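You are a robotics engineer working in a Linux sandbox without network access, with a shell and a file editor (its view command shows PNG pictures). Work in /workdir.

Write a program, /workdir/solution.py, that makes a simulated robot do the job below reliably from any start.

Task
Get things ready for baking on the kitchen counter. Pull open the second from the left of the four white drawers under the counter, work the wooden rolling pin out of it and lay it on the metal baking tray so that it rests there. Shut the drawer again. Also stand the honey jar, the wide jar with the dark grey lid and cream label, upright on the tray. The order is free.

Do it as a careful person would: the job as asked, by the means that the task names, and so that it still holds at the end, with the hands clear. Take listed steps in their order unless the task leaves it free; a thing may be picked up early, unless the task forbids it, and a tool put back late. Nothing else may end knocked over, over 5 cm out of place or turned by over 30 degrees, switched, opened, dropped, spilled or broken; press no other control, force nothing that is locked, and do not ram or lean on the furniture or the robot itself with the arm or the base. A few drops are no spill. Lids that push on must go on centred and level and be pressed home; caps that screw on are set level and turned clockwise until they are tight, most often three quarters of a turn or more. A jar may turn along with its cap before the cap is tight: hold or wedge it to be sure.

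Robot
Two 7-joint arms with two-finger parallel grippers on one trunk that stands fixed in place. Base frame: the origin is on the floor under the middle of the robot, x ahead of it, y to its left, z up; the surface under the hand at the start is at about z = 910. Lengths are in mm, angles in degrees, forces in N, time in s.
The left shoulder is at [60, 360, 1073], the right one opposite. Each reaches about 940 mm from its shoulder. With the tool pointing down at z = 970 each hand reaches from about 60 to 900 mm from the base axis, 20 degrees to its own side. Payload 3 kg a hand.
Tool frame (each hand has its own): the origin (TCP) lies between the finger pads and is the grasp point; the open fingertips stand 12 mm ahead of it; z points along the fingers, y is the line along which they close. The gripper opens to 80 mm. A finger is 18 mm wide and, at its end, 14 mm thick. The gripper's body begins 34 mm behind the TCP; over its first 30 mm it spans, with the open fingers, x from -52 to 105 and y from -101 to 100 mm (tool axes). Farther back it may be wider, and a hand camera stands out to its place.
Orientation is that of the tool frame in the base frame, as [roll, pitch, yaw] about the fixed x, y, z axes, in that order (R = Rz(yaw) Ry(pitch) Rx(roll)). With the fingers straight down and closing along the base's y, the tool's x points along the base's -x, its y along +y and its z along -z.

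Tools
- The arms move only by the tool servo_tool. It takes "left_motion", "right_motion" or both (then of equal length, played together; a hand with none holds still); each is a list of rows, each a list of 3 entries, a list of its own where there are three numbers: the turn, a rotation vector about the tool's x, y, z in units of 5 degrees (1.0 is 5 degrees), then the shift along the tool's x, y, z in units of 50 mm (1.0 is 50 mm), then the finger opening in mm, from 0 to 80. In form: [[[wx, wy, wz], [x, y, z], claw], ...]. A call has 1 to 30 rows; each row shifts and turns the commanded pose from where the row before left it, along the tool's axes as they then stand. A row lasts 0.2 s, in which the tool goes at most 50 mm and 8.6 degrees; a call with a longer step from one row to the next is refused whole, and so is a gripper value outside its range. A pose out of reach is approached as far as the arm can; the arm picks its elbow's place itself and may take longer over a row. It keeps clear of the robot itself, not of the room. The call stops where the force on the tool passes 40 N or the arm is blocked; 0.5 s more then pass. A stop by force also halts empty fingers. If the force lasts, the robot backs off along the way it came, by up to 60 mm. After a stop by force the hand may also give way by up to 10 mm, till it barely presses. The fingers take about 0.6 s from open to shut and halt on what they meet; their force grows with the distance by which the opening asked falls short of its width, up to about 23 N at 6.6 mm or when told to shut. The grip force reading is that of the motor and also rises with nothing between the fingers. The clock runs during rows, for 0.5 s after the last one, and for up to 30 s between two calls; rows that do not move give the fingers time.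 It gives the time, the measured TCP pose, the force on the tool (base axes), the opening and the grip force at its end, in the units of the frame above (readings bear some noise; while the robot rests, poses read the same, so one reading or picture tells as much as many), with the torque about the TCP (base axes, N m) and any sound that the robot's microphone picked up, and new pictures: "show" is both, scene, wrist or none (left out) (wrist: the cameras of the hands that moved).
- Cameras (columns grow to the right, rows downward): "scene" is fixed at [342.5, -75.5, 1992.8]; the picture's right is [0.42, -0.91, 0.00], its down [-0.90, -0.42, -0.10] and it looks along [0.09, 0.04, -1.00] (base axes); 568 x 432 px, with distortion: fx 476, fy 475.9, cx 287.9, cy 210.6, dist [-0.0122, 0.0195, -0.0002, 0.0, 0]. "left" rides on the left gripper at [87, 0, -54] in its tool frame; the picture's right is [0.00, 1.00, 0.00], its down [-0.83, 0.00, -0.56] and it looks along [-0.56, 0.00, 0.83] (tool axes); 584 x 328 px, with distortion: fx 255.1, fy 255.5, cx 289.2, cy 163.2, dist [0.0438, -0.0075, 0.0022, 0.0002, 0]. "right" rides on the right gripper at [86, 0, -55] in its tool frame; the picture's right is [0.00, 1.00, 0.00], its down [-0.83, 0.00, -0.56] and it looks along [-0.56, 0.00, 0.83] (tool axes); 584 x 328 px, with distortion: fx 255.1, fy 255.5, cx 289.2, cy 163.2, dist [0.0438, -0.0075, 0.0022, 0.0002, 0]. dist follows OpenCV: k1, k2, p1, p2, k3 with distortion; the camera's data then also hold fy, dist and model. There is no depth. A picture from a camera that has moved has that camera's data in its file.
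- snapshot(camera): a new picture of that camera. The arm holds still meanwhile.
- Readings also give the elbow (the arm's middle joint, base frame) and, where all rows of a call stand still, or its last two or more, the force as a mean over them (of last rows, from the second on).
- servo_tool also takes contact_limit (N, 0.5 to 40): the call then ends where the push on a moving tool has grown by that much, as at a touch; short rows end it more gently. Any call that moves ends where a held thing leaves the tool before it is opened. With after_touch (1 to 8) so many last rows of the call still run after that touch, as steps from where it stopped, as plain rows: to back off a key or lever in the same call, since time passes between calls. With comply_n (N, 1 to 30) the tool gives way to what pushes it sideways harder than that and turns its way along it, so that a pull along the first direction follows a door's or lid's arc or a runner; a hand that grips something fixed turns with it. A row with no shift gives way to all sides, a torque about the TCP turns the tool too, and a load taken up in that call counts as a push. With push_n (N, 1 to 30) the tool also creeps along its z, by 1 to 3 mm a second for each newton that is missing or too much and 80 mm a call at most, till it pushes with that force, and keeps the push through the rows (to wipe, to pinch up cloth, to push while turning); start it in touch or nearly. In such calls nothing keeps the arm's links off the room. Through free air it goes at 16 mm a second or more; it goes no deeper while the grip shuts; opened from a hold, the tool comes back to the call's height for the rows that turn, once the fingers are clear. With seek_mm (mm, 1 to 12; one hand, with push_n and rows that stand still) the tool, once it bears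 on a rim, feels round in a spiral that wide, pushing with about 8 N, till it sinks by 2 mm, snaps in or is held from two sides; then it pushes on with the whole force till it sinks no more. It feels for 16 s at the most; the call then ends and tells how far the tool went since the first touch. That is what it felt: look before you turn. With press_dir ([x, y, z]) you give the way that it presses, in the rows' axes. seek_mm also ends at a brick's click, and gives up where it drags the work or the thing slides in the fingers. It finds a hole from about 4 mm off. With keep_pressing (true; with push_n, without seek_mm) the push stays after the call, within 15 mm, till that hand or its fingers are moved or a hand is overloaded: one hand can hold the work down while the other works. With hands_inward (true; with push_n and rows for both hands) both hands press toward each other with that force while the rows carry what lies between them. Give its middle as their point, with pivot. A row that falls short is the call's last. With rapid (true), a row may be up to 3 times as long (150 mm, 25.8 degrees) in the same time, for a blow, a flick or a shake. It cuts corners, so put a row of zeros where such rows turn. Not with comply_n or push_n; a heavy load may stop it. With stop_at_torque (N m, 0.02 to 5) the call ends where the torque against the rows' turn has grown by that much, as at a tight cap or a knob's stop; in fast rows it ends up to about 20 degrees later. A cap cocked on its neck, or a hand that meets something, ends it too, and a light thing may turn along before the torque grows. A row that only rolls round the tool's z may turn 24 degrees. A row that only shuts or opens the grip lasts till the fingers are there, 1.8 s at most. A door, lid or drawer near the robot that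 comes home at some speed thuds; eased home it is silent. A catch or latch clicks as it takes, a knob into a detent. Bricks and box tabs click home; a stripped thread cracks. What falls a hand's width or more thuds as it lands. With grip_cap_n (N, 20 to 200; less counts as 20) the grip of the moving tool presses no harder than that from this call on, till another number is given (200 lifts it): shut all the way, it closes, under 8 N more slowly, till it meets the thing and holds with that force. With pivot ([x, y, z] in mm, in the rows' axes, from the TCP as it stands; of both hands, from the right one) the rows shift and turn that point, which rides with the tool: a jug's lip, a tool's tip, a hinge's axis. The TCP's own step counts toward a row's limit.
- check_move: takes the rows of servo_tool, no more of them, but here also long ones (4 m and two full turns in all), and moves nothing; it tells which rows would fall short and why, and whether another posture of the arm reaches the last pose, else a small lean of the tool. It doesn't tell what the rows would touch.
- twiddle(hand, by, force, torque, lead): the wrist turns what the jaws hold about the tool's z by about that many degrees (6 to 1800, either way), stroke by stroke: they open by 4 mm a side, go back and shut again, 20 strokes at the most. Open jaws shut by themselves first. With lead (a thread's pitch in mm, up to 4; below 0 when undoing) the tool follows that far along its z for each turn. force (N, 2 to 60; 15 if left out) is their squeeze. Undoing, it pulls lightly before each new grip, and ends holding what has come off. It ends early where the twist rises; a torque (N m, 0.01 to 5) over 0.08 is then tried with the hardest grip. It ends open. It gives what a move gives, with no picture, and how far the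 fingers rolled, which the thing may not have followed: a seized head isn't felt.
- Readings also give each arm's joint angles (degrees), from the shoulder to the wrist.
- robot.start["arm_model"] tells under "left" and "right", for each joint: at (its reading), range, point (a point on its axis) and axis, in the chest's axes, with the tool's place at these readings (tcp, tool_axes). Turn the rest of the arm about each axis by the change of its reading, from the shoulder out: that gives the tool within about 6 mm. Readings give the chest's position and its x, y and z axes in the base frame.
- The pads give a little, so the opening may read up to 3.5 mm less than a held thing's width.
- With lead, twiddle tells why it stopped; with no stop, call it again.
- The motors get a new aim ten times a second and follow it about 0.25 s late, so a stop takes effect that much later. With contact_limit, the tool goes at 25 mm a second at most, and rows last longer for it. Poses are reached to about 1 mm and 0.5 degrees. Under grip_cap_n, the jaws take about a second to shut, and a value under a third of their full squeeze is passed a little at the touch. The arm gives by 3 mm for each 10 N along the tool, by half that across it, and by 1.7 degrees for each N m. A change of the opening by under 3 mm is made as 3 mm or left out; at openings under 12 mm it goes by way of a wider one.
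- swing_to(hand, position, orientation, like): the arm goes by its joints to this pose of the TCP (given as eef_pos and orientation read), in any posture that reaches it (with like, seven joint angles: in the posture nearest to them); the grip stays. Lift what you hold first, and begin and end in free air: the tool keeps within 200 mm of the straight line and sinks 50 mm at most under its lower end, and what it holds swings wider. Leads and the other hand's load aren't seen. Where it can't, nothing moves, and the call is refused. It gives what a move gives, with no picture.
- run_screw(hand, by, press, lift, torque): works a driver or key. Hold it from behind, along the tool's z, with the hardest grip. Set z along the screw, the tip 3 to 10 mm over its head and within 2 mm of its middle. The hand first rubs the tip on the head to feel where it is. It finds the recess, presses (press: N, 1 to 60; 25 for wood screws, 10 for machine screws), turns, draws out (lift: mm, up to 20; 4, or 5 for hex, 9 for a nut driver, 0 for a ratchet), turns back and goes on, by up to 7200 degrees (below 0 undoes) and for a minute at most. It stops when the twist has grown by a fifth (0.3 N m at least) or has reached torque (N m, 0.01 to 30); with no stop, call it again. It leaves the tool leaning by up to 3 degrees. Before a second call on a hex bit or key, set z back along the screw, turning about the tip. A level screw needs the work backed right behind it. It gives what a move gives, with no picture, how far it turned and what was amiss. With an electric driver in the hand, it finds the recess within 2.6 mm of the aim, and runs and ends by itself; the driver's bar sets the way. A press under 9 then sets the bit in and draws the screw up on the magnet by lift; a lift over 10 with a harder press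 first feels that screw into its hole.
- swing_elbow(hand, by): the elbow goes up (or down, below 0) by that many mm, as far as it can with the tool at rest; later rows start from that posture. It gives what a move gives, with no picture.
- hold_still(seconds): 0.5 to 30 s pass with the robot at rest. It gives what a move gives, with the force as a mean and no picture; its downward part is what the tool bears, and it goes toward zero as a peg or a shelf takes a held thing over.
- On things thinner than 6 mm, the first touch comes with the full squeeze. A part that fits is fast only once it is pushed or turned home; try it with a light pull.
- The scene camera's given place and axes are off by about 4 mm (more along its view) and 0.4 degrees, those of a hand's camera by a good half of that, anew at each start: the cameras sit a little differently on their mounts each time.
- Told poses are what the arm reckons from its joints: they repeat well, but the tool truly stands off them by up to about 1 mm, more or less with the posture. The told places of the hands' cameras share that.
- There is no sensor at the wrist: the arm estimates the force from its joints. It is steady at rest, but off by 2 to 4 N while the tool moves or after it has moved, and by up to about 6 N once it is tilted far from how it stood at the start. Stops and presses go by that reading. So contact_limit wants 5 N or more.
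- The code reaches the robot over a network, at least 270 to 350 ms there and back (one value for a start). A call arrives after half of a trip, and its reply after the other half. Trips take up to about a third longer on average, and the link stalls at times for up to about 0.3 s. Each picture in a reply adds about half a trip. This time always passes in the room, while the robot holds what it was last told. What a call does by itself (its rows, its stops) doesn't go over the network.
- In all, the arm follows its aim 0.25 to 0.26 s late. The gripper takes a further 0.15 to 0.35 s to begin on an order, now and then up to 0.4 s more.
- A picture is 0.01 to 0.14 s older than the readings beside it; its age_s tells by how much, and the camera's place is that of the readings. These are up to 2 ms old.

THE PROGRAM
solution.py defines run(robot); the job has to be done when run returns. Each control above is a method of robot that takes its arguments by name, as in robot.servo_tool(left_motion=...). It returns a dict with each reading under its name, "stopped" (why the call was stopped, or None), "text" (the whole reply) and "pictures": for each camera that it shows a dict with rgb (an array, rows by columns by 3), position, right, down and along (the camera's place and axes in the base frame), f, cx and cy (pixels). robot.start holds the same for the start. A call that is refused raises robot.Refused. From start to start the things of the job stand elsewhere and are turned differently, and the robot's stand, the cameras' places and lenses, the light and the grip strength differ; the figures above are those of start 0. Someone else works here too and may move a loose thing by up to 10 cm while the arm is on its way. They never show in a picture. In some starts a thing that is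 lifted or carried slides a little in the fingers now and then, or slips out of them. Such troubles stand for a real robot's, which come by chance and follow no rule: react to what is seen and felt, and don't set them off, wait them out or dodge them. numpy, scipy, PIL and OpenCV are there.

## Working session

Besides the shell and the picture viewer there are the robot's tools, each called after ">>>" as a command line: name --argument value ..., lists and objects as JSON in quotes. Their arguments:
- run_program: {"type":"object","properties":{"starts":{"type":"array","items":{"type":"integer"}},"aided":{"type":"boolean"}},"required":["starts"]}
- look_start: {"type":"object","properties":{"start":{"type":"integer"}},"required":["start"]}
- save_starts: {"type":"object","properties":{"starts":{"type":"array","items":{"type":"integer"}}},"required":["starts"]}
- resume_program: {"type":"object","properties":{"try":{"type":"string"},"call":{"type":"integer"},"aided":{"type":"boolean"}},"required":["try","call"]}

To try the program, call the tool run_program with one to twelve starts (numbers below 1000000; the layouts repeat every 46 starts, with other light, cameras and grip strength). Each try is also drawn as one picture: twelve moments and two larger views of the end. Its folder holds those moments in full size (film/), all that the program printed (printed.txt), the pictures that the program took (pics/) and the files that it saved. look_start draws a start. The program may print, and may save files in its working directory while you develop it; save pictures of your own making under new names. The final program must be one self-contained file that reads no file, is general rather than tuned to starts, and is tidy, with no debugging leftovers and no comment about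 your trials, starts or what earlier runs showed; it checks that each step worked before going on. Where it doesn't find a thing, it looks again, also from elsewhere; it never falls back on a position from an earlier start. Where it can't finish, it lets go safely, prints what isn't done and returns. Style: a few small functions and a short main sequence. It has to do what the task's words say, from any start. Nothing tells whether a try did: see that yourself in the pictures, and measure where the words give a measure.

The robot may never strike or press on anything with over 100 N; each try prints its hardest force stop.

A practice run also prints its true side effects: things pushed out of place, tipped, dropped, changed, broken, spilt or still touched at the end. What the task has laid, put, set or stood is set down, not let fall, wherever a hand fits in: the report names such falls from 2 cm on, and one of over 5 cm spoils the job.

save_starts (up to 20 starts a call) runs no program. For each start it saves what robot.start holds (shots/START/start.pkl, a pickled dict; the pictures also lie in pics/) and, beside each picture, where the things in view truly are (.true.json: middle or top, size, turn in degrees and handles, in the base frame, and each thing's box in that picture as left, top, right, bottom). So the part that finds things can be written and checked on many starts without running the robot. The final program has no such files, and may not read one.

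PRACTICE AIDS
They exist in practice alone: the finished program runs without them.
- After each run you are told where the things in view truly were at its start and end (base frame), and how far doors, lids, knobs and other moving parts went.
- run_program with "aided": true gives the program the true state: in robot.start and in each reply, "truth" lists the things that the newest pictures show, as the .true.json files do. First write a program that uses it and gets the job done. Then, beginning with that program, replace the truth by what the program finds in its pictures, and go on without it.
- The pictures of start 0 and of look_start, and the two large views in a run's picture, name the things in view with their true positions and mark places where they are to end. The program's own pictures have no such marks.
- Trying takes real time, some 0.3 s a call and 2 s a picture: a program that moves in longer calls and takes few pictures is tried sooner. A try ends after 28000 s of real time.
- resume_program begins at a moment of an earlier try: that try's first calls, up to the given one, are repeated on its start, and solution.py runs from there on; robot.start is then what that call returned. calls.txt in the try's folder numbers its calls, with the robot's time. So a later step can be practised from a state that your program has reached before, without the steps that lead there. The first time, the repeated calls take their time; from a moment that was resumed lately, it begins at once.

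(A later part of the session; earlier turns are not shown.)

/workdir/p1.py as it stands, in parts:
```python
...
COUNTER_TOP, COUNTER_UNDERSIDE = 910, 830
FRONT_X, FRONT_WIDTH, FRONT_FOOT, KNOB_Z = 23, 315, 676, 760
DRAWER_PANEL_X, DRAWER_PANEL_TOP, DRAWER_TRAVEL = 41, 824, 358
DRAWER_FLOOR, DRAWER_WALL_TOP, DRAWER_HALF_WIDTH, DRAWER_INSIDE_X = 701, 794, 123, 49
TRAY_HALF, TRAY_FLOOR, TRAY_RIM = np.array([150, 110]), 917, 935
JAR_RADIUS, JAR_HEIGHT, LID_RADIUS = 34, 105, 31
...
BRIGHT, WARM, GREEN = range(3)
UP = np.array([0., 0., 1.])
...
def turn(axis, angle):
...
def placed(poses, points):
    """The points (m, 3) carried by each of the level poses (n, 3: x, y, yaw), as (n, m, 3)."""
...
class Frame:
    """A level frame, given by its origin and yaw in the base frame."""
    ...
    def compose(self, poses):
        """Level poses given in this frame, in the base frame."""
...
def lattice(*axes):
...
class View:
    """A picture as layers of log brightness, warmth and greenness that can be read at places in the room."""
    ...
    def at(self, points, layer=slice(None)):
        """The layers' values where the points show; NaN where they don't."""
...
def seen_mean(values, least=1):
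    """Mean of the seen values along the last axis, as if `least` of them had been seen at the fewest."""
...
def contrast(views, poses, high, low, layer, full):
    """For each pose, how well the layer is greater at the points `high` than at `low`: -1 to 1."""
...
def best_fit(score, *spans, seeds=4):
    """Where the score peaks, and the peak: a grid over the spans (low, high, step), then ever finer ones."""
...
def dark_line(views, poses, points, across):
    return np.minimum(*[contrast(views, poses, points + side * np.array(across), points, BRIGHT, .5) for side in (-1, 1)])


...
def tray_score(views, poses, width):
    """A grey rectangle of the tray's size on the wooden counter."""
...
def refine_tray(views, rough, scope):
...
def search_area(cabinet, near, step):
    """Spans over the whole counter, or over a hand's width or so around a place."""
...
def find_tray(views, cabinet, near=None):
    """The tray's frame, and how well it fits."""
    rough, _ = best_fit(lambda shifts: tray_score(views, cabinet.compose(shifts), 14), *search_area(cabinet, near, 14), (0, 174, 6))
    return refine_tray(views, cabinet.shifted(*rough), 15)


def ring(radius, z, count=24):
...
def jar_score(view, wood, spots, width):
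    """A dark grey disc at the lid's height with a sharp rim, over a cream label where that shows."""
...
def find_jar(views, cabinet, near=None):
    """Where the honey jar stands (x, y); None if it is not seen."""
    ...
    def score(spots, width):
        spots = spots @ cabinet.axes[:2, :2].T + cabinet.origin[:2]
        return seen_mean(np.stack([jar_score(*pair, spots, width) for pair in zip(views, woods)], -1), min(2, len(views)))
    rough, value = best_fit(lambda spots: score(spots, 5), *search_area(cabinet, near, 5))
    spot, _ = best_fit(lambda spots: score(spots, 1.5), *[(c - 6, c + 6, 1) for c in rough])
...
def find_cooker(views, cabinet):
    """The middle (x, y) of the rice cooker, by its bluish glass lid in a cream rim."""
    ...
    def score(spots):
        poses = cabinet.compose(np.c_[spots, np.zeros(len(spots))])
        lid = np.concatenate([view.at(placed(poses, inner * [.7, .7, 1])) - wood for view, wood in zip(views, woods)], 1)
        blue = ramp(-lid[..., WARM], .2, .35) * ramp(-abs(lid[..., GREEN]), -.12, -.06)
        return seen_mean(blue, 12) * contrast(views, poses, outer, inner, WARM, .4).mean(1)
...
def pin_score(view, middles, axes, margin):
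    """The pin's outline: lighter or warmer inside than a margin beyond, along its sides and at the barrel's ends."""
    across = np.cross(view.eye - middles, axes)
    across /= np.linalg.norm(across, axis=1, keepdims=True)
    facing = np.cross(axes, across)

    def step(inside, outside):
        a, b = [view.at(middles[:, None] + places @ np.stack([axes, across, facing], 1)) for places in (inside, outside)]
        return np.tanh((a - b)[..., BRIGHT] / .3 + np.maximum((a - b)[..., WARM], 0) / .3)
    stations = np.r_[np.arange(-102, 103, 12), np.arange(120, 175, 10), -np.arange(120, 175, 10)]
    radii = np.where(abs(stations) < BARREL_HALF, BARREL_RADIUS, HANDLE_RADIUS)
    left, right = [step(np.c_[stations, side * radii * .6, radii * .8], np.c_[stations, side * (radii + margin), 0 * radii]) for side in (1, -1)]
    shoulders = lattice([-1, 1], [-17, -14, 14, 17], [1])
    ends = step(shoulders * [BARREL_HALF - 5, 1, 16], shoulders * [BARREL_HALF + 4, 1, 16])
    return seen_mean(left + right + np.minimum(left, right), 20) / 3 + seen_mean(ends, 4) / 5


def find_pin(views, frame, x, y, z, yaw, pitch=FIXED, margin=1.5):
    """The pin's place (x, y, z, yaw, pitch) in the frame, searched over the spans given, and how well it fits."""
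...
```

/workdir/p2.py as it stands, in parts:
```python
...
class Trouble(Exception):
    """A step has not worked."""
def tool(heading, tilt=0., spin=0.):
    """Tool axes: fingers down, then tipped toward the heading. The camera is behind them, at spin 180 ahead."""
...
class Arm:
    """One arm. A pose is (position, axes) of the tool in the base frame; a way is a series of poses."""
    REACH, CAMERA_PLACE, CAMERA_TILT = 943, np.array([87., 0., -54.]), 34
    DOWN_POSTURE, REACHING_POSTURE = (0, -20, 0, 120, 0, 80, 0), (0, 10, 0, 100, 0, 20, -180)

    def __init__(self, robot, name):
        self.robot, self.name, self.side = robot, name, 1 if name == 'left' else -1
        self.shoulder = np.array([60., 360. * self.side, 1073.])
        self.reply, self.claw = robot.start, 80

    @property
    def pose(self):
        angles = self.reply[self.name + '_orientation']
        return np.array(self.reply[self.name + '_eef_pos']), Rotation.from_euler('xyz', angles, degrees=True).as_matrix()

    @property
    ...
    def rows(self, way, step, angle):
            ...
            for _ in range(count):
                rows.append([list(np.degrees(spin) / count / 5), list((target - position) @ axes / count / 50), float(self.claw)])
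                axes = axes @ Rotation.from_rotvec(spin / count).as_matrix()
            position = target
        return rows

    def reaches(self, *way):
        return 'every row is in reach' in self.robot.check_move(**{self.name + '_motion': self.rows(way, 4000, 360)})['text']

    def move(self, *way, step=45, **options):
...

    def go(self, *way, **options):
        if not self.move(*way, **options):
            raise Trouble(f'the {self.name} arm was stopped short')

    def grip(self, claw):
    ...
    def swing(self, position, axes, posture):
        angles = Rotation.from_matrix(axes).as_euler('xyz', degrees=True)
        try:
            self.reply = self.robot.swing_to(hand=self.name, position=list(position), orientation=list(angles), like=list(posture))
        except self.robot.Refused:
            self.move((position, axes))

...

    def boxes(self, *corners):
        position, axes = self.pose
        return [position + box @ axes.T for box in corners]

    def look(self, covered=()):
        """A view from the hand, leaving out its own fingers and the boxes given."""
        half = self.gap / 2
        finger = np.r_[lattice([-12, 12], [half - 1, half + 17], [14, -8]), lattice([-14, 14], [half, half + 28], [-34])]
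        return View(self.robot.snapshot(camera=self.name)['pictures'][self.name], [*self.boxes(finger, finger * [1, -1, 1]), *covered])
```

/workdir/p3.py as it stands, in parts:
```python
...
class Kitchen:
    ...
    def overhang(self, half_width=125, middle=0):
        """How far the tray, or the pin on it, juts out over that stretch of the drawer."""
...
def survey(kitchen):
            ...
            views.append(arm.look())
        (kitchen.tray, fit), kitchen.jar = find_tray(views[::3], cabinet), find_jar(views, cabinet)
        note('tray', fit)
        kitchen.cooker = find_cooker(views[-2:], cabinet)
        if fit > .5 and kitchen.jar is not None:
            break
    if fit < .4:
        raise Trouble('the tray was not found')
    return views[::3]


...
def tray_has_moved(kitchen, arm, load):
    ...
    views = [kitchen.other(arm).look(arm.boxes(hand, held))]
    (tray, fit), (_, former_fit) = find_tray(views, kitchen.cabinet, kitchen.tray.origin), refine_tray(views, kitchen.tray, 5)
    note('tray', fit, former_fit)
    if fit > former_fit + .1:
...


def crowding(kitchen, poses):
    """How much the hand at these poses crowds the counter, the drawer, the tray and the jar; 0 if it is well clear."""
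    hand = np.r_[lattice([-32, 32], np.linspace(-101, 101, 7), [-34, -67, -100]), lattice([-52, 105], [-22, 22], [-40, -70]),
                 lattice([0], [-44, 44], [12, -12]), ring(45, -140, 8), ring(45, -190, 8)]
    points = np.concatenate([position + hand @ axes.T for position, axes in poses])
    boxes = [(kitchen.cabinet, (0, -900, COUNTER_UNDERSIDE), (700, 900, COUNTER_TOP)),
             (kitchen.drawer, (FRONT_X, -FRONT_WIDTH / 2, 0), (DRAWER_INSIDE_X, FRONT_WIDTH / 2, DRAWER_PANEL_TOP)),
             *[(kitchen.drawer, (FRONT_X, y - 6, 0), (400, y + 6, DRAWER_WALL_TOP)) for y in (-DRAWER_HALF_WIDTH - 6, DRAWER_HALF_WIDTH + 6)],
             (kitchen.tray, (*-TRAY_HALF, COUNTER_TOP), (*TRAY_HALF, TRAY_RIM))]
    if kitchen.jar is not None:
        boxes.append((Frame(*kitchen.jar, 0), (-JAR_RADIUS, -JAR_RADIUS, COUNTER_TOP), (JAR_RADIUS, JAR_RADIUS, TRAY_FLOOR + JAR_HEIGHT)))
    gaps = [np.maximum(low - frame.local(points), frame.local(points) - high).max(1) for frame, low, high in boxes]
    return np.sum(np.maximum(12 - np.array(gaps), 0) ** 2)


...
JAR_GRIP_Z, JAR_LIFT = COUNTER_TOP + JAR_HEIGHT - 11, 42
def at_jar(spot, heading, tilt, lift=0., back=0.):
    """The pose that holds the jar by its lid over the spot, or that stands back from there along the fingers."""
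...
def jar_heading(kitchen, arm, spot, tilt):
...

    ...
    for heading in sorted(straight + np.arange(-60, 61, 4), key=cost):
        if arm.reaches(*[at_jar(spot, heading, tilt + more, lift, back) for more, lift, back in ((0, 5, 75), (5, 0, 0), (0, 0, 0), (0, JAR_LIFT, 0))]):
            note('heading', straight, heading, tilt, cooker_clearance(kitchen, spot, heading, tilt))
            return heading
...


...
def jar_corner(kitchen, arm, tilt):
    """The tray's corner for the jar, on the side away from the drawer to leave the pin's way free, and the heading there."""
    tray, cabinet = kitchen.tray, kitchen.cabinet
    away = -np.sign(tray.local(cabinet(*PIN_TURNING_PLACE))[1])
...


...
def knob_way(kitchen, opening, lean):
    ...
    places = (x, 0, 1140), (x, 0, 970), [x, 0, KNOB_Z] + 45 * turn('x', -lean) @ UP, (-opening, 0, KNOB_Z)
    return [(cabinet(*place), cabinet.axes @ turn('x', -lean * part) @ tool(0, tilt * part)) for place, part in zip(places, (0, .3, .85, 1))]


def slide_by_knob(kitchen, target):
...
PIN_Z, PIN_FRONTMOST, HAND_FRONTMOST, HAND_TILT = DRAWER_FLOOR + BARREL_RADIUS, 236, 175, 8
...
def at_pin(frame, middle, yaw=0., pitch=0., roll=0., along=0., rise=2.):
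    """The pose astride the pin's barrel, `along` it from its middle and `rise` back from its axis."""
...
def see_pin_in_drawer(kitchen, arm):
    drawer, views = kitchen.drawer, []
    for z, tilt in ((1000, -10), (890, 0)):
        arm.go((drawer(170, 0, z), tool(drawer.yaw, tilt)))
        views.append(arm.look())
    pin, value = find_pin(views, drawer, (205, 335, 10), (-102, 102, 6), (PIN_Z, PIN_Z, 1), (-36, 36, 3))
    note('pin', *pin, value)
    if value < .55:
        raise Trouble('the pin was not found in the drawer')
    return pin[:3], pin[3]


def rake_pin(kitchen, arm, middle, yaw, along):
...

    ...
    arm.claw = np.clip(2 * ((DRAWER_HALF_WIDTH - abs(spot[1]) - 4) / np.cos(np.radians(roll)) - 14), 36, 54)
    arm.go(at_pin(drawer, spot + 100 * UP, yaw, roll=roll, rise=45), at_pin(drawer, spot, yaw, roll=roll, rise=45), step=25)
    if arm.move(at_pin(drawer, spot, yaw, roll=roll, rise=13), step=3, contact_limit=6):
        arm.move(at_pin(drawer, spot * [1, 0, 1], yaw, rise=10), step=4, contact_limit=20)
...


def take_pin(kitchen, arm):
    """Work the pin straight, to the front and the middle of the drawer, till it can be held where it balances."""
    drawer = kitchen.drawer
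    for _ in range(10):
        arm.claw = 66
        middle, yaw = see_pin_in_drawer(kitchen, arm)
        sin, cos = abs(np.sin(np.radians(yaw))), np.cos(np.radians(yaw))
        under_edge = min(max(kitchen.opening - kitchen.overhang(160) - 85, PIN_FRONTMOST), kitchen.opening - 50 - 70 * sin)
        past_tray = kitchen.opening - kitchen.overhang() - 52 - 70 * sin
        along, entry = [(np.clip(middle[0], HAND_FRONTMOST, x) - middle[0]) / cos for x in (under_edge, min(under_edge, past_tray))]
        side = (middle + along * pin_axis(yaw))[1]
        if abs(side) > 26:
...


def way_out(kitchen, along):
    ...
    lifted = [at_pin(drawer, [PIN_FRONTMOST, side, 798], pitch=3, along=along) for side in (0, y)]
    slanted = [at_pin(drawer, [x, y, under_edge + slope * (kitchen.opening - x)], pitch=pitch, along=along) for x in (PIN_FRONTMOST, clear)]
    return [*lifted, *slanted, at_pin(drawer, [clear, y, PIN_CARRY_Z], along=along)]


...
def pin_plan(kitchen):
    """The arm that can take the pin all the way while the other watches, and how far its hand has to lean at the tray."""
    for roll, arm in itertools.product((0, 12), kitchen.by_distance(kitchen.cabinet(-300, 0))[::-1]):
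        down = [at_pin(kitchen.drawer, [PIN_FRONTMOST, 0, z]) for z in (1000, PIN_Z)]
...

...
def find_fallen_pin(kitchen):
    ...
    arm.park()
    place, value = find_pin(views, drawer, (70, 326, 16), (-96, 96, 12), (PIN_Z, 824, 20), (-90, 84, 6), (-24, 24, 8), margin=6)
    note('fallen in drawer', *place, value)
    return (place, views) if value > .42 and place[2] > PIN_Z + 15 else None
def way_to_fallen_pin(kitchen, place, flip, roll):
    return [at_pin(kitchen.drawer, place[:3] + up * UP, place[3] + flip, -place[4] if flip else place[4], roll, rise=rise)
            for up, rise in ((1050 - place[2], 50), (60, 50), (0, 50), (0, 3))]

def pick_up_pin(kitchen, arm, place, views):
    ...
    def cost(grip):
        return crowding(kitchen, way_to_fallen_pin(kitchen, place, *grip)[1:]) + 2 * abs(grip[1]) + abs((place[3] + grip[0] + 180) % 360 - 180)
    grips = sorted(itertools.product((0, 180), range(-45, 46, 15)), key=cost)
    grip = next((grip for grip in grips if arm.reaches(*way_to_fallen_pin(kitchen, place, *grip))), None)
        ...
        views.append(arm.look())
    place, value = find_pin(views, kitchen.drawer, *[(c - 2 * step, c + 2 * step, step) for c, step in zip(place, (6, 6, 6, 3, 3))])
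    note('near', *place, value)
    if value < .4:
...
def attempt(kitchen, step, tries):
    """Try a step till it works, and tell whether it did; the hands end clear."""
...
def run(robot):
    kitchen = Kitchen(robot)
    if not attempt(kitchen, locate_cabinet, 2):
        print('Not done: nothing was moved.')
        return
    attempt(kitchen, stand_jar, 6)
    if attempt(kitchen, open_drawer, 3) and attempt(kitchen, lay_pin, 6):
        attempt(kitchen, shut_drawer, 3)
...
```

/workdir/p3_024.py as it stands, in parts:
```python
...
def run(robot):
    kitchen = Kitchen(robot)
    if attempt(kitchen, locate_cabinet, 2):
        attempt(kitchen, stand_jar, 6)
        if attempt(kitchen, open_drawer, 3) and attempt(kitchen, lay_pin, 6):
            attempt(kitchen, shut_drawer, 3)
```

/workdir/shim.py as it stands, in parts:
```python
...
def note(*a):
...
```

```bash
cd /workdir && cat > tidy1.py <<'E'
def sub(name, pairs):
    s = open(name).read()
    for old, new in pairs:
        assert s.count(old) == 1, (name, s.count(old), old)
        s = s.replace(old, new)
    open(name, 'w').write(s)

sub('p1.py', [
("""    return np.minimum(*[contrast(views, poses, points + side * np.array(across), points, BRIGHT, .5) for side in (-1, 1)])
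""", """    return np.minimum(*[contrast(views, poses, side, points, BRIGHT, .5) for side in (points - across, points + across)])
""".replace("    return np.minimum(*[contrast(views, poses, side, points, BRIGHT, .5) for side in (points - across, points + across)])\n",
"    sides = points - across, points + across\n    return np.minimum(*[contrast(views, poses, side, points, BRIGHT, .5) for side in sides])\n")),
("""    rough, _ = best_fit(lambda shifts: tray_score(views, cabinet.compose(shifts), 14), *search_area(cabinet, near, 14), (0, 174, 6))
""", """    spans = *search_area(cabinet, near, 14), (0, 174, 6)
    rough, _ = best_fit(lambda shifts: tray_score(views, cabinet.compose(shifts), 14), *spans)
"""),
("""        return seen_mean(np.stack([jar_score(*pair, spots, width) for pair in zip(views, woods)], -1), min(2, len(views)))
""", """        scores = [jar_score(view, wood, spots, width) for view, wood in zip(views, woods)]
        return seen_mean(np.stack(scores, -1), min(2, len(views)))
"""),
("""        lid = np.concatenate([view.at(placed(poses, inner * [.7, .7, 1])) - wood for view, wood in zip(views, woods)], 1)
""", """        glass = placed(poses, inner * [.7, .7, 1])
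        lid = np.concatenate([view.at(glass) - wood for view, wood in zip(views, woods)], 1)
"""),
("""    facing = np.cross(axes, across)

    def step(inside, outside):
        a, b = [view.at(middles[:, None] + places @ np.stack([axes, across, facing], 1)) for places in (inside, outside)]
""", """    frames = np.stack([axes, across, np.cross(axes, across)], 1)

    def step(inside, outside):
        a, b = [view.at(middles[:, None] + places @ frames) for places in (inside, outside)]
"""),
("""    left, right = [step(np.c_[stations, side * radii * .6, radii * .8], np.c_[stations, side * (radii + margin), 0 * radii]) for side in (1, -1)]
""", """    inner, outer = np.c_[stations, radii * .6, radii * .8], np.c_[stations, radii + margin, 0 * radii]
    left, right = step(inner, outer), step(inner * [1, -1, 1], outer * [1, -1, 1])
"""),
])

sub('p2.py', [
("""        angles = self.reply[self.name + '_orientation']
        return np.array(self.reply[self.name + '_eef_pos']), Rotation.from_euler('xyz', angles, degrees=True).as_matrix()
""", """        return np.array(self.reply[self.name + '_eef_pos']), turn('xyz', self.reply[self.name + '_orientation'])
"""),
("""                rows.append([list(np.degrees(spin) / count / 5), list((target - position) @ axes / count / 50), float(self.claw)])
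""", """                shift = (target - position) @ axes
                rows.append([list(np.degrees(spin) / count / 5), list(shift / count / 50), float(self.claw)])
"""),
("""        return 'every row is in reach' in self.robot.check_move(**{self.name + '_motion': self.rows(way, 4000, 360)})['text']
""", """        reply = self.robot.check_move(**{self.name + '_motion': self.rows(way, 4000, 360)})
        return 'every row is in reach' in reply['text']
"""),
("""        angles = Rotation.from_matrix(axes).as_euler('xyz', degrees=True)
        try:
            self.reply = self.robot.swing_to(hand=self.name, position=list(position), orientation=list(angles), like=list(posture))
""", """        angles = list(Rotation.from_matrix(axes).as_euler('xyz', degrees=True))
        try:
            self.reply = self.robot.swing_to(hand=self.name, position=list(position), orientation=angles, like=posture)
"""),
("""    DOWN_POSTURE, REACHING_POSTURE = (0, -20, 0, 120, 0, 80, 0), (0, 10, 0, 100, 0, 20, -180)
""", """    DOWN_POSTURE, REACHING_POSTURE = [0, -20, 0, 120, 0, 80, 0], [0, 10, 0, 100, 0, 20, -180]
"""),
("""        finger = np.r_[lattice([-12, 12], [half - 1, half + 17], [14, -8]), lattice([-14, 14], [half, half + 28], [-34])]
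        return View(self.robot.snapshot(camera=self.name)['pictures'][self.name], [*self.boxes(finger, finger * [1, -1, 1]), *covered])
""", """        finger = np.r_[lattice([-12, 12], [half - 1, half + 17], [14, -8]),
                       lattice([-14, 14], [half, half + 28], [-34])]
        picture = self.robot.snapshot(camera=self.name)['pictures'][self.name]
        return View(picture, [*self.boxes(finger, finger * [1, -1, 1]), *covered])
"""),
("""    def go(self, *way, **options):
""", """    def go(self, *way, **options):
        \"\"\"Follow the way, which has to succeed.\"\"\"
"""),
("""    def boxes(self, *corners):
""", """    def boxes(self, *corners):
        \"\"\"Sets of corners given in the tool's frame, in the base frame.\"\"\"
"""),
])

sub('p3.py', [
("""        (kitchen.tray, fit), kitchen.jar = find_tray(views[::3], cabinet), find_jar(views, cabinet)
        note('tray', fit)
        kitchen.cooker = find_cooker(views[-2:], cabinet)
""", """        tray, fit = find_tray(views[::3], cabinet)
        note('tray', fit)
        kitchen.jar, kitchen.cooker = find_jar(views, cabinet), find_cooker(views[-2:], cabinet)
"""),
("""        raise Trouble('the tray was not found')
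""", """        raise Trouble('the tray was not found')
    kitchen.tray = tray
"""),
("""    (tray, fit), (_, former_fit) = find_tray(views, kitchen.cabinet, kitchen.tray.origin), refine_tray(views, kitchen.tray, 5)
""", """    tray, fit = find_tray(views, kitchen.cabinet, kitchen.tray.origin)
    _, former_fit = refine_tray(views, kitchen.tray, 5)
"""),
("""    hand = np.r_[lattice([-32, 32], np.linspace(-101, 101, 7), [-34, -67, -100]), lattice([-52, 105], [-22, 22], [-40, -70]),
                 lattice([0], [-44, 44], [12, -12]), ring(45, -140, 8), ring(45, -190, 8)]
    points = np.concatenate([position + hand @ axes.T for position, axes in poses])
    boxes = [(kitchen.cabinet, (0, -900, COUNTER_UNDERSIDE), (700, 900, COUNTER_TOP)),
             (kitchen.drawer, (FRONT_X, -FRONT_WIDTH / 2, 0), (DRAWER_INSIDE_X, FRONT_WIDTH / 2, DRAWER_PANEL_TOP)),
             *[(kitchen.drawer, (FRONT_X, y - 6, 0), (400, y + 6, DRAWER_WALL_TOP)) for y in (-DRAWER_HALF_WIDTH - 6, DRAWER_HALF_WIDTH + 6)],
             (kitchen.tray, (*-TRAY_HALF, COUNTER_TOP), (*TRAY_HALF, TRAY_RIM))]
    if kitchen.jar is not None:
        boxes.append((Frame(*kitchen.jar, 0), (-JAR_RADIUS, -JAR_RADIUS, COUNTER_TOP), (JAR_RADIUS, JAR_RADIUS, TRAY_FLOOR + JAR_HEIGHT)))
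""", """    hand = np.r_[lattice([-32, 32], np.linspace(-101, 101, 7), [-34, -67, -100]), ring(45, -140, 8), ring(45, -190, 8),
                 lattice([-52, 105], [-22, 22], [-40, -70]), lattice([0], [-44, 44], [12, -12])]
    points = np.concatenate([position + hand @ axes.T for position, axes in poses])
    walls = -DRAWER_HALF_WIDTH - 12, DRAWER_HALF_WIDTH
    boxes = [(kitchen.cabinet, (0, -900, COUNTER_UNDERSIDE), (700, 900, COUNTER_TOP)),
             (kitchen.drawer, (FRONT_X, -FRONT_WIDTH / 2, 0), (DRAWER_INSIDE_X, FRONT_WIDTH / 2, DRAWER_PANEL_TOP)),
             *[(kitchen.drawer, (FRONT_X, y, 0), (400, y + 12, DRAWER_WALL_TOP)) for y in walls],
             (kitchen.tray, (*-TRAY_HALF, COUNTER_TOP), (*TRAY_HALF, TRAY_RIM))]
    if kitchen.jar is not None:
        boxes.append((Frame(*kitchen.jar, 0), (-JAR_RADIUS, -JAR_RADIUS, COUNTER_TOP),
                      (JAR_RADIUS, JAR_RADIUS, TRAY_FLOOR + JAR_HEIGHT)))
"""),
("""        if arm.reaches(*[at_jar(spot, heading, tilt + more, lift, back) for more, lift, back in ((0, 5, 75), (5, 0, 0), (0, 0, 0), (0, JAR_LIFT, 0))]):
""", """        way = (tilt, 5, 75), (tilt + 5,), (tilt,), (tilt, JAR_LIFT)
        if arm.reaches(*[at_jar(spot, heading, *pose) for pose in way]):
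"""),
("""    \"\"\"The tray's corner for the jar, on the side away from the drawer to leave the pin's way free, and the heading there.\"\"\"
""", """    \"\"\"The tray's corner for the jar, away from the drawer to leave the pin's way free, and the heading there.\"\"\"
"""),
("""    return [(cabinet(*place), cabinet.axes @ turn('x', -lean * part) @ tool(0, tilt * part)) for place, part in zip(places, (0, .3, .85, 1))]
""", """    return [(cabinet(*place), cabinet.axes @ turn('x', -lean * part) @ tool(0, tilt * part))
            for place, part in zip(places, (0, .3, .85, 1))]
"""),
("""    drawer, views = kitchen.drawer, []
    for z, tilt in ((1000, -10), (890, 0)):
        arm.go((drawer(170, 0, z), tool(drawer.yaw, tilt)))
        views.append(arm.look())
    pin, value = find_pin(views, drawer, (205, 335, 10), (-102, 102, 6), (PIN_Z, PIN_Z, 1), (-36, 36, 3))
    note('pin', *pin, value)
    if value < .55:
        raise Trouble('the pin was not found in the drawer')
    return pin[:3], pin[3]
""", """    \"\"\"The middle and the yaw of the pin on the drawer's floor, seen from over its middle or else from the sides.\"\"\"
    drawer = kitchen.drawer
    for y in (0, -60, 60):
        views = []
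        for z, tilt in ((1000, -10), (890, 0)):
            arm.go((drawer(170, y, z), tool(drawer.yaw, tilt)))
            views.append(arm.look())
        pin, value = find_pin(views, drawer, (205, 335, 10), (-102, 102, 6), (PIN_Z, PIN_Z, 1), (-36, 36, 3))
        note('pin', *pin, value)
        if value > .55:
            return pin[:3], pin[3]
    raise Trouble('the pin was not found in the drawer')
"""),
("""    arm.go(at_pin(drawer, spot + 100 * UP, yaw, roll=roll, rise=45), at_pin(drawer, spot, yaw, roll=roll, rise=45), step=25)
""", """    arm.go(*[at_pin(drawer, spot + up * UP, yaw, roll=roll, rise=45) for up in (100, 0)], step=25)
"""),
("""        under_edge = min(max(kitchen.opening - kitchen.overhang(160) - 85, PIN_FRONTMOST), kitchen.opening - 50 - 70 * sin)
        past_tray = kitchen.opening - kitchen.overhang() - 52 - 70 * sin
        along, entry = [(np.clip(middle[0], HAND_FRONTMOST, x) - middle[0]) / cos for x in (under_edge, min(under_edge, past_tray))]
""", """        grip_limit = min(max(opening - kitchen.overhang(160) - 85, PIN_FRONTMOST), opening - 50 - 70 * sin)
        entry_limit = min(grip_limit, opening - kitchen.overhang() - 52 - 70 * sin)
        along, entry = [(np.clip(middle[0], HAND_FRONTMOST, x) - middle[0]) / cos for x in (grip_limit, entry_limit)]
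"""),
("""    drawer = kitchen.drawer
    for _ in range(10):
""", """    drawer, opening = kitchen.drawer, kitchen.opening
    for _ in range(10):
"""),
("""    slanted = [at_pin(drawer, [x, y, under_edge + slope * (kitchen.opening - x)], pitch=pitch, along=along) for x in (PIN_FRONTMOST, clear)]
""", """    slanted = [at_pin(drawer, [x, y, under_edge + slope * (kitchen.opening - x)], pitch=pitch, along=along)
               for x in (PIN_FRONTMOST, clear)]
"""),
("""    \"\"\"The arm that can take the pin all the way while the other watches, and how far its hand has to lean at the tray.\"\"\"
""", """    \"\"\"The arm that can take the pin all the way while the other watches, and its hand's lean at the tray.\"\"\"
"""),
("""    place, value = find_pin(views, drawer, (70, 326, 16), (-96, 96, 12), (PIN_Z, 824, 20), (-90, 84, 6), (-24, 24, 8), margin=6)
""", """    inside = (70, 326, 16), (-96, 96, 12), (PIN_Z, DRAWER_PANEL_TOP, 20), (-90, 84, 6), (-24, 24, 8)
    place, value = find_pin(views, drawer, *inside, margin=6)
"""),
("""    return [at_pin(kitchen.drawer, place[:3] + up * UP, place[3] + flip, -place[4] if flip else place[4], roll, rise=rise)
""", """    yaw, pitch = place[3] + flip, -place[4] if flip else place[4]
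    return [at_pin(kitchen.drawer, place[:3] + up * UP, yaw, pitch, roll, rise=rise)
"""),
("""        return crowding(kitchen, way_to_fallen_pin(kitchen, place, *grip)[1:]) + 2 * abs(grip[1]) + abs((place[3] + grip[0] + 180) % 360 - 180)
""", """        flip, roll = grip
        twist = (place[3] + flip + 180) % 360 - 180
        return crowding(kitchen, way_to_fallen_pin(kitchen, place, flip, roll)[1:]) + 2 * abs(roll) + abs(twist)
"""),
("""    place, value = find_pin(views, kitchen.drawer, *[(c - 2 * step, c + 2 * step, step) for c, step in zip(place, (6, 6, 6, 3, 3))])
""", """    nearby = [(middle - 2 * step, middle + 2 * step, step) for middle, step in zip(place, (6, 6, 6, 3, 3))]
    place, value = find_pin(views, kitchen.drawer, *nearby)
"""),
("""    if not attempt(kitchen, locate_cabinet, 2):
        print('Not done: nothing was moved.')
        return
    attempt(kitchen, stand_jar, 6)
""", """    if attempt(kitchen, locate_cabinet, 2):
        attempt(kitchen, stand_jar, 6)
    if kitchen.tray is None:
        print('Not done: nothing was moved.')
        return
"""),
])
E
python tidy1.py && awk 'length>120{print FILENAME":"FNR": "$0}' p1.py p2.py p3.py; cat p1.py p2.py p3.py shim.py > solution.py && python -c "import solution" && wc -l p?.py
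```

```text
  308 p1.py
  107 p2.py
  595 p3.py
    5 pv.py
 1015 total
```

>>> run_program --starts '[63,47,48,49,51,54,55,56,58,59,64,68]' --aided true

```text
start 63: the program ran to its end; ended at 313 s after 140 calls; force stops 0; side effects: none; picture: runs/030_start63/film.png
truly, at the start (base frame, mm): second counter drawer middle [660.0, -430.0, 731.0], slid to 0.0 (shut 0.0, open 370.0); baking tray middle [509.0, -505.0, 922.0], turned 57.0 degrees; jar of honey middle [586.0, -763.0, 962.0], turned 42.0 degrees
truly, at the end (base frame, mm): second counter drawer middle [660.0, -430.0, 731.0], slid to 0.0 (shut 0.0, open 370.0); rolling pin middle [480.0, -470.0, 946.0], turned 147.0 degrees; baking tray middle [509.0, -505.0, 922.0], turned 57.0 degrees; jar of honey middle [506.0, -610.0, 966.0], turned 52.0 degrees
truly, parts that move: second counter drawer slides from 0 (shut) to 370 (open) mm: 0 at the start, 0 to 351.3 on the way, 0 at the end; rice cooker lever slides from 0 (shut) to 16 (open) mm: -0 at the start, -0 to -0 on the way, -0 at the end; third counter drawer slides from 0 (shut) to 370 (open) mm: 0 at the start, 0 to 0 on the way, 0 at the end; fourth counter drawer slides from 0 (shut) to 370 (open) mm: 0 at the start, 0 to 0 on the way, 0 at the end; first counter drawer slides from 0 (shut) to 370 (open) mm: 0 at the start, 0 to 0 on the way, 0 at the end; second counter door turns from 0 (shut) to 100 (open) degrees: 0 at the start, 0 to 0 on the way, 0 at the end
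stand_jar: the jar was moved
Done.

start 47: the program ran to its end; ended at 319 s after 141 calls; force stops 0; side effects: none; picture: runs/030_start47/film.png
truly, at the start (base frame, mm): second counter drawer middle [748.0, 271.0, 731.0], slid to 0.0 (shut 0.0, open 370.0); baking tray middle [810.0, 74.0, 922.0], turned -49.0 degrees; jar of honey middle [916.0, 318.0, 962.0], turned 48.0 degrees; jug of lemonade middle [851.0, 553.0, 995.0], turned 155.0 degrees
truly, at the end (base frame, mm): second counter drawer middle [748.0, 271.0, 731.0], slid to 0.1 (shut 0.0, open 370.0); rolling pin middle [759.0, 36.0, 946.0], turned 40.0 degrees; baking tray middle [810.0, 74.0, 922.0], turned -49.0 degrees; jar of honey middle [902.0, 23.0, 966.0], turned 24.0 degrees
truly, parts that move: second counter drawer slides from 0 (shut) to 370 (open) mm: 0 at the start, 0 to 356.6 on the way, 0.1 at the end; third counter drawer slides from 0 (shut) to 370 (open) mm: 0 at the start, 0 to 0 on the way, 0 at the end; rice cooker lever slides from 0 (shut) to 16 (open) mm: -0 at the start, -0 to -0 on the way, -0 at the end; first counter drawer slides from 0 (shut) to 370 (open) mm: 0 at the start, 0 to 0 on the way, 0 at the end; second counter door turns from 0 (shut) to 100 (open) degrees: 0 at the start, 0 to 0 on the way, 0 at the end
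stand_jar: the left arm was stopped short
Done.

start 48: the program ran to its end; ended at 255 s after 110 calls; force stops 0; side effects: none; picture: runs/030_start48/film.png
truly, at the start (base frame, mm): second counter drawer middle [771.0, 112.0, 731.0], slid to 0.0 (shut 0.0, open 370.0); baking tray middle [701.0, -179.0, 922.0], turned -1.0 degrees; jar of honey middle [961.0, -218.0, 962.0], turned -19.0 degrees; rice cooker lever middle [783.0, -512.0, 974.0], slid to -0.0 (shut 0.0, open 16.0); rice cooker lid middle [940.0, -490.0, 1135.0], turned -90.0 degrees
truly, at the end (base frame, mm): second counter drawer middle [771.0, 112.0, 731.0], slid to 0.1 (shut 0.0, open 370.0); rolling pin middle [695.0, -134.0, 946.0], turned -91.0 degrees; baking tray middle [701.0, -179.0, 922.0], turned -1.0 degrees; jar of honey middle [800.0, -234.0, 966.0], turned 2.0 degrees
truly, parts that move: second counter drawer slides from 0 (shut) to 370 (open) mm: 0 at the start, 0 to 359.9 on the way, 0.1 at the end; rice cooker lever slides from 0 (shut) to 16 (open) mm: -0 at the start, -0 to -0 on the way, -0 at the end; third counter drawer slides from 0 (shut) to 370 (open) mm: 0 at the start, 0 to 0 on the way, 0 at the end; fourth counter drawer slides from 0 (shut) to 370 (open) mm: 0 at the start, 0 to 0 on the way, 0 at the end; first counter drawer slides from 0 (shut) to 370 (open) mm: 0 at the start, 0 to 0 on the way, 0 at the end; second counter door turns from 0 (shut) to 100 (open) degrees: 0 at the start, 0 to 0 on the way, 0 at the end
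Done.

start 49: the program ran to its end; ended at 263 s after 114 calls; force stops 0; side effects: none; picture: runs/030_start49/film.png
truly, at the start (base frame, mm): second counter drawer middle [721.0, 162.0, 731.0], slid to 0.0 (shut 0.0, open 370.0); baking tray middle [668.0, 54.0, 922.0], turned 99.0 degrees; jar of honey middle [881.0, -136.0, 962.0], turned 160.0 degrees; rice cooker lever middle [733.0, -462.0, 974.0], slid to -0.0 (shut 0.0, open 16.0)
truly, at the end (base frame, mm): second counter drawer middle [721.0, 162.0, 731.0], slid to 0.1 (shut 0.0, open 370.0); rolling pin middle [622.0, 51.0, 946.0], turned -170.0 degrees; baking tray middle [668.0, 54.0, 922.0], turned 99.0 degrees; jar of honey middle [734.0, -29.0, 966.0], turned 170.0 degrees
truly, parts that move: second counter drawer slides from 0 (shut) to 370 (open) mm: 0 at the start, 0 to 358 on the way, 0.1 at the end; rice cooker lever slides from 0 (shut) to 16 (open) mm: -0 at the start, -0 to -0 on the way, -0 at the end; first counter drawer slides from 0 (shut) to 370 (open) mm: 0 at the start, 0 to 0 on the way, 0 at the end; third counter drawer slides from 0 (shut) to 370 (open) mm: 0 at the start, 0 to 0 on the way, 0 at the end; second counter door turns from 0 (shut) to 100 (open) degrees: 0 at the start, 0 to 0 on the way, 0 at the end
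Done.

start 51: the program ran to its end; ended at 284 s after 126 calls; force stops 0; side effects: none; picture: runs/030_start51/film.png
truly, at the start (base frame, mm): second counter drawer middle [771.0, 112.0, 731.0], slid to 0.3 (shut 0.0, open 370.0); baking tray middle [738.0, 16.0, 922.0], turned 154.0 degrees; jar of honey middle [919.0, -210.0, 962.0], turned 128.0 degrees
truly, at the end (base frame, mm): second counter drawer middle [771.0, 112.0, 731.0], slid to -0.0 (shut 0.0, open 370.0); rolling pin middle [710.0, -23.0, 946.0], turned -116.0 degrees; baking tray middle [738.0, 16.0, 922.0], turned 154.0 degrees; jar of honey middle [851.0, 21.0, 966.0], turned 143.0 degrees
truly, parts that move: second counter drawer slides from 0 (shut) to 370 (open) mm: 0.3 at the start, -0 to 358.4 on the way, -0 at the end; rice cooker lever slides from 0 (shut) to 16 (open) mm: -0 at the start, -0 to -0 on the way, -0 at the end; third counter drawer slides from 0 (shut) to 370 (open) mm: 0 at the start, 0 to 0 on the way, 0 at the end; fourth counter drawer slides from 0 (shut) to 370 (open) mm: 0 at the start, 0 to 0 on the way, 0 at the end; first counter drawer slides from 0 (shut) to 370 (open) mm: 0 at the start, 0 to 0 on the way, 0 at the end; second counter door turns from 0 (shut) to 100 (open) degrees: 0 at the start, 0 to 0 on the way, 0 at the end
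stand_jar: the jar was moved
Done.

start 54: the program ran to its end; ended at 267 s after 110 calls; force stops 0; side effects: none; picture: runs/030_start54/film.png
truly, at the start (base frame, mm): second counter drawer middle [671.0, 112.0, 731.0], slid to 0.0 (shut 0.0, open 370.0); baking tray middle [622.0, -84.0, 922.0], turned -75.0 degrees; jar of honey middle [853.0, -182.0, 962.0], turned 78.0 degrees; rice cooker lid middle [840.0, -490.0, 1135.0], turned -90.0 degrees; rice cooker lever middle [683.0, -512.0, 974.0], slid to -0.0 (shut 0.0, open 16.0); cumin jar middle [880.0, -80.0, 955.0], turned -75.0 degrees; bottle of soy sauce middle [960.0, -210.0, 1027.0], turned -75.0 degrees; rice cooker pot middle [840.0, -490.0, 1033.0], turned -90.0 degrees; rice cooker middle [834.0, -491.0, 1005.0], turned -82.0 degrees; jar of instant coffee middle [960.0, -100.0, 972.0], turned -75.0 degrees; bottle of vanilla essence middle [900.0, 0.0, 965.0], turned -75.0 degrees
truly, at the end (base frame, mm): second counter drawer middle [671.0, 112.0, 731.0], slid to 0.1 (shut 0.0, open 370.0); rolling pin middle [581.0, -83.0, 946.0], turned -164.0 degrees; baking tray middle [622.0, -84.0, 922.0], turned -75.0 degrees; jar of honey middle [705.0, -157.0, 966.0], turned 83.0 degrees; rice cooker lever middle [683.0, -512.0, 974.0], slid to -0.0 (shut 0.0, open 16.0)
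truly, parts that move: second counter drawer slides from 0 (shut) to 370 (open) mm: 0 at the start, 0 to 319.8 on the way, 0.1 at the end; rice cooker lever slides from 0 (shut) to 16 (open) mm: -0 at the start, -0 to -0 on the way, -0 at the end; third counter drawer slides from 0 (shut) to 370 (open) mm: 0 at the start, 0 to 0 on the way, 0 at the end; first counter drawer slides from 0 (shut) to 370 (open) mm: 0 at the start, 0 to 0 on the way, 0 at the end; second counter door turns from 0 (shut) to 100 (open) degrees: 0 at the start, 0 to 0 on the way, 0 at the end
Done.

start 55: the program ran to its end; ended at 255 s after 103 calls; force stops 0; side effects: none; picture: runs/030_start55/film.png
truly, at the start (base frame, mm): second counter drawer middle [671.0, 112.0, 731.0], slid to 0.0 (shut 0.0, open 370.0); baking tray middle [571.0, -122.0, 922.0], turned 82.0 degrees; jar of honey middle [854.0, -202.0, 962.0], turned 79.0 degrees; rice cooker lever middle [683.0, -512.0, 974.0], slid to -0.0 (shut 0.0, open 16.0); rice cooker lid middle [840.0, -490.0, 1135.0], turned -90.0 degrees; cumin jar middle [880.0, -80.0, 955.0], turned -75.0 degrees; jug of lemonade middle [943.0, 240.0, 995.0], turned 110.0 degrees; rice cooker pot middle [840.0, -490.0, 1033.0], turned -90.0 degrees; rice cooker middle [834.0, -491.0, 1005.0], turned -82.0 degrees; bottle of soy sauce middle [960.0, -210.0, 1027.0], turned -75.0 degrees; bottle of vanilla essence middle [900.0, 0.0, 965.0], turned -75.0 degrees; third counter drawer middle [671.0, -202.0, 731.0], slid to 0.0 (shut 0.0, open 370.0); tin of peas middle [970.0, 105.0, 952.0], turned -75.0 degrees; jar of instant coffee middle [960.0, -100.0, 972.0], turned -75.0 degrees
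truly, at the end (base frame, mm): second counter drawer middle [671.0, 112.0, 731.0], slid to 0.0 (shut 0.0, open 370.0); rolling pin middle [527.0, -106.0, 946.0], turned -8.0 degrees; baking tray middle [571.0, -122.0, 922.0], turned 82.0 degrees; jar of honey middle [608.0, -223.0, 966.0], turned 82.0 degrees; rice cooker lever middle [683.0, -512.0, 974.0], slid to -0.0 (shut 0.0, open 16.0)
truly, parts that move: second counter drawer slides from 0 (shut) to 370 (open) mm: 0 at the start, 0 to 324.5 on the way, 0 at the end; rice cooker lever slides from 0 (shut) to 16 (open) mm: -0 at the start, -0 to -0 on the way, -0 at the end; third counter drawer slides from 0 (shut) to 370 (open) mm: 0 at the start, 0 to 0 on the way, 0 at the end; fourth counter drawer slides from 0 (shut) to 370 (open) mm: 0 at the start, 0 to 0 on the way, 0 at the end; first counter drawer slides from 0 (shut) to 370 (open) mm: 0 at the start, 0 to 0 on the way, 0 at the end; second counter door turns from 0 (shut) to 100 (open) degrees: 0 at the start, 0 to 0 on the way, 0 at the end
Done.

start 56: the program ran to its end; ended at 266 s after 113 calls; force stops 0; side effects: none; picture: runs/030_start56/film.png
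truly, at the start (base frame, mm): second counter drawer middle [721.0, 162.0, 731.0], slid to 0.0 (shut 0.0, open 370.0); baking tray middle [659.0, -23.0, 922.0], turned 91.0 degrees; jar of honey middle [832.0, 18.0, 962.0], turned 3.0 degrees; rice cooker lever middle [733.0, -462.0, 974.0], slid to -0.0 (shut 0.0, open 16.0)
truly, at the end (base frame, mm): second counter drawer middle [721.0, 162.0, 731.0], slid to 0.0 (shut 0.0, open 370.0); rolling pin middle [617.0, -15.0, 946.0], turned 1.0 degrees; baking tray middle [659.0, -23.0, 922.0], turned 91.0 degrees; jar of honey middle [719.0, -116.0, 966.0], turned -9.0 degrees
truly, parts that move: second counter drawer slides from 0 (shut) to 370 (open) mm: 0 at the start, 0 to 351.9 on the way, 0 at the end; rice cooker lever slides from 0 (shut) to 16 (open) mm: -0 at the start, -0 to -0 on the way, -0 at the end; third counter drawer slides from 0 (shut) to 370 (open) mm: 0 at the start, 0 to 0 on the way, 0 at the end; fourth counter drawer slides from 0 (shut) to 370 (open) mm: 0 at the start, 0 to 0 on the way, 0 at the end; first counter drawer slides from 0 (shut) to 370 (open) mm: 0 at the start, 0 to 0 on the way, 0 at the end; second counter door turns from 0 (shut) to 100 (open) degrees: 0 at the start, 0 to 0 on the way, 0 at the end
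Done.

start 58: the program ran to its end; ended at 263 s after 110 calls; force stops 0; side effects: none; picture: runs/030_start58/film.png
truly, at the start (base frame, mm): second counter drawer middle [771.0, 112.0, 731.0], slid to 0.0 (shut 0.0, open 370.0); baking tray middle [755.0, 6.0, 922.0], turned 146.0 degrees; jar of honey middle [937.0, -244.0, 962.0], turned -91.0 degrees; rice cooker lever middle [783.0, -512.0, 974.0], slid to -0.0 (shut 0.0, open 16.0)
truly, at the end (base frame, mm): second counter drawer middle [771.0, 112.0, 731.0], slid to 0.0 (shut 0.0, open 370.0); rolling pin middle [724.0, -33.0, 946.0], turned -124.0 degrees; baking tray middle [755.0, 6.0, 922.0], turned 146.0 degrees; jar of honey middle [862.0, -5.0, 966.0], turned -39.0 degrees
truly, parts that move: second counter drawer slides from 0 (shut) to 370 (open) mm: 0 at the start, 0 to 355.3 on the way, 0 at the end; rice cooker lever slides from 0 (shut) to 16 (open) mm: -0 at the start, -0 to -0 on the way, -0 at the end; third counter drawer slides from 0 (shut) to 370 (open) mm: 0 at the start, 0 to 0 on the way, 0 at the end; fourth counter drawer slides from 0 (shut) to 370 (open) mm: 0 at the start, 0 to 0 on the way, 0 at the end; first counter drawer slides from 0 (shut) to 370 (open) mm: 0 at the start, 0 to 0 on the way, 0 at the end; second counter door turns from 0 (shut) to 100 (open) degrees: 0 at the start, 0 to 0 on the way, 0 at the end
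Done.

start 59: the program ran to its end; ended at 255 s after 112 calls; force stops 0; side effects: none; picture: runs/030_start59/film.png
truly, at the start (base frame, mm): second counter drawer middle [771.0, 112.0, 731.0], slid to 0.0 (shut 0.0, open 370.0); baking tray middle [720.0, -38.0, 922.0], turned 125.0 degrees; jar of honey middle [968.0, -231.0, 962.0], turned -83.0 degrees; rice cooker lever middle [783.0, -512.0, 974.0], slid to -0.0 (shut 0.0, open 16.0); rice cooker lid middle [940.0, -490.0, 1135.0], turned -90.0 degrees; rice cooker pot middle [940.0, -490.0, 1033.0], turned -90.0 degrees; rice cooker middle [934.0, -491.0, 1005.0], turned -82.0 degrees; cumin jar middle [980.0, -80.0, 955.0], turned -75.0 degrees; bottle of soy sauce middle [1060.0, -210.0, 1027.0], turned -75.0 degrees
truly, at the end (base frame, mm): second counter drawer middle [771.0, 112.0, 731.0], slid to 0.1 (shut 0.0, open 370.0); rolling pin middle [678.0, -63.0, 946.0], turned -145.0 degrees; baking tray middle [720.0, -38.0, 922.0], turned 125.0 degrees; jar of honey middle [812.0, -86.0, 966.0], turned -39.0 degrees
truly, parts that move: second counter drawer slides from 0 (shut) to 370 (open) mm: 0 at the start, 0 to 354.4 on the way, 0.1 at the end; rice cooker lever slides from 0 (shut) to 16 (open) mm: -0 at the start, -0 to -0 on the way, -0 at the end; third counter drawer slides from 0 (shut) to 370 (open) mm: 0 at the start, 0 to 0 on the way, 0 at the end; fourth counter drawer slides from 0 (shut) to 370 (open) mm: 0 at the start, 0 to 0 on the way, 0 at the end; first counter drawer slides from 0 (shut) to 370 (open) mm: 0 at the start, 0 to 0 on the way, 0 at the end; second counter door turns from 0 (shut) to 100 (open) degrees: 0 at the start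, 0 to 0 on the way, 0 at the end
Done.

start 64: the program ran to its end; ended at 276 s after 127 calls; force stops 0; side effects: none; picture: runs/030_start64/film.png
truly, at the start (base frame, mm): second counter drawer middle [721.0, 212.0, 731.0], slid to 0.0 (shut 0.0, open 370.0); baking tray middle [738.0, 6.0, 922.0], turned -91.0 degrees; jar of honey middle [907.0, -83.0, 962.0], turned 71.0 degrees; rice cooker lever middle [733.0, -412.0, 974.0], slid to -0.0 (shut 0.0, open 16.0); rice cooker lid middle [890.0, -390.0, 1135.0], turned -90.0 degrees; cumin jar middle [930.0, 20.0, 955.0], turned -75.0 degrees; rice cooker pot middle [890.0, -390.0, 1033.0], turned -90.0 degrees
truly, at the end (base frame, mm): second counter drawer middle [721.0, 212.0, 731.0], slid to 0.0 (shut 0.0, open 370.0); rolling pin middle [694.0, 18.0, 946.0], turned 180.0 degrees; baking tray middle [738.0, 6.0, 922.0], turned -91.0 degrees; jar of honey middle [792.0, -86.0, 966.0], turned 74.0 degrees
truly, parts that move: second counter drawer slides from 0 (shut) to 370 (open) mm: 0 at the start, 0 to 356.4 on the way, 0 at the end; rice cooker lever slides from 0 (shut) to 16 (open) mm: -0 at the start, -0 to -0 on the way, -0 at the end; third counter drawer slides from 0 (shut) to 370 (open) mm: 0 at the start, 0 to 0 on the way, 0 at the end; fourth counter drawer slides from 0 (shut) to 370 (open) mm: 0 at the start, 0 to 0 on the way, 0 at the end; first counter drawer slides from 0 (shut) to 370 (open) mm: 0 at the start, 0 to 0 on the way, 0 at the end; second counter door turns from 0 (shut) to 100 (open) degrees: 0 at the start, 0 to 0 on the way, 0 at the end
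Done.

start 68: the program ran to its end; ended at 262 s after 112 calls; force stops 0; side effects: none; picture: runs/030_start68/film.png
truly, at the start (base frame, mm): second counter drawer middle [721.0, 112.0, 731.0], slid to 0.0 (shut 0.0, open 370.0); baking tray middle [660.0, -117.0, 922.0], turned 130.0 degrees; jar of honey middle [930.0, -160.0, 962.0], turned -75.0 degrees; rice cooker lever middle [733.0, -512.0, 974.0], slid to -0.0 (shut 0.0, open 16.0)
truly, at the end (base frame, mm): second counter drawer middle [721.0, 112.0, 731.0], slid to 0.2 (shut 0.0, open 370.0); rolling pin middle [624.0, -143.0, 946.0], turned 41.0 degrees; baking tray middle [660.0, -117.0, 922.0], turned 130.0 degrees; jar of honey middle [766.0, -154.0, 966.0], turned -72.0 degrees
truly, parts that move: second counter drawer slides from 0 (shut) to 370 (open) mm: 0 at the start, 0 to 357.8 on the way, 0.2 at the end; rice cooker lever slides from 0 (shut) to 16 (open) mm: -0 at the start, -0 to -0 on the way, -0 at the end; third counter drawer slides from 0 (shut) to 370 (open) mm: 0 at the start, 0 to 0 on the way, 0 at the end; first counter drawer slides from 0 (shut) to 370 (open) mm: 0 at the start, 0 to 0 on the way, 0 at the end; second counter door turns from 0 (shut) to 100 (open) degrees: 0 at the start, 0 to 0 on the way, 0 at the end; fourth counter drawer slides from 0 (shut) to 370 (open) mm: 0 at the start, 0 to 0 on the way, 0 at the end
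Done.
```

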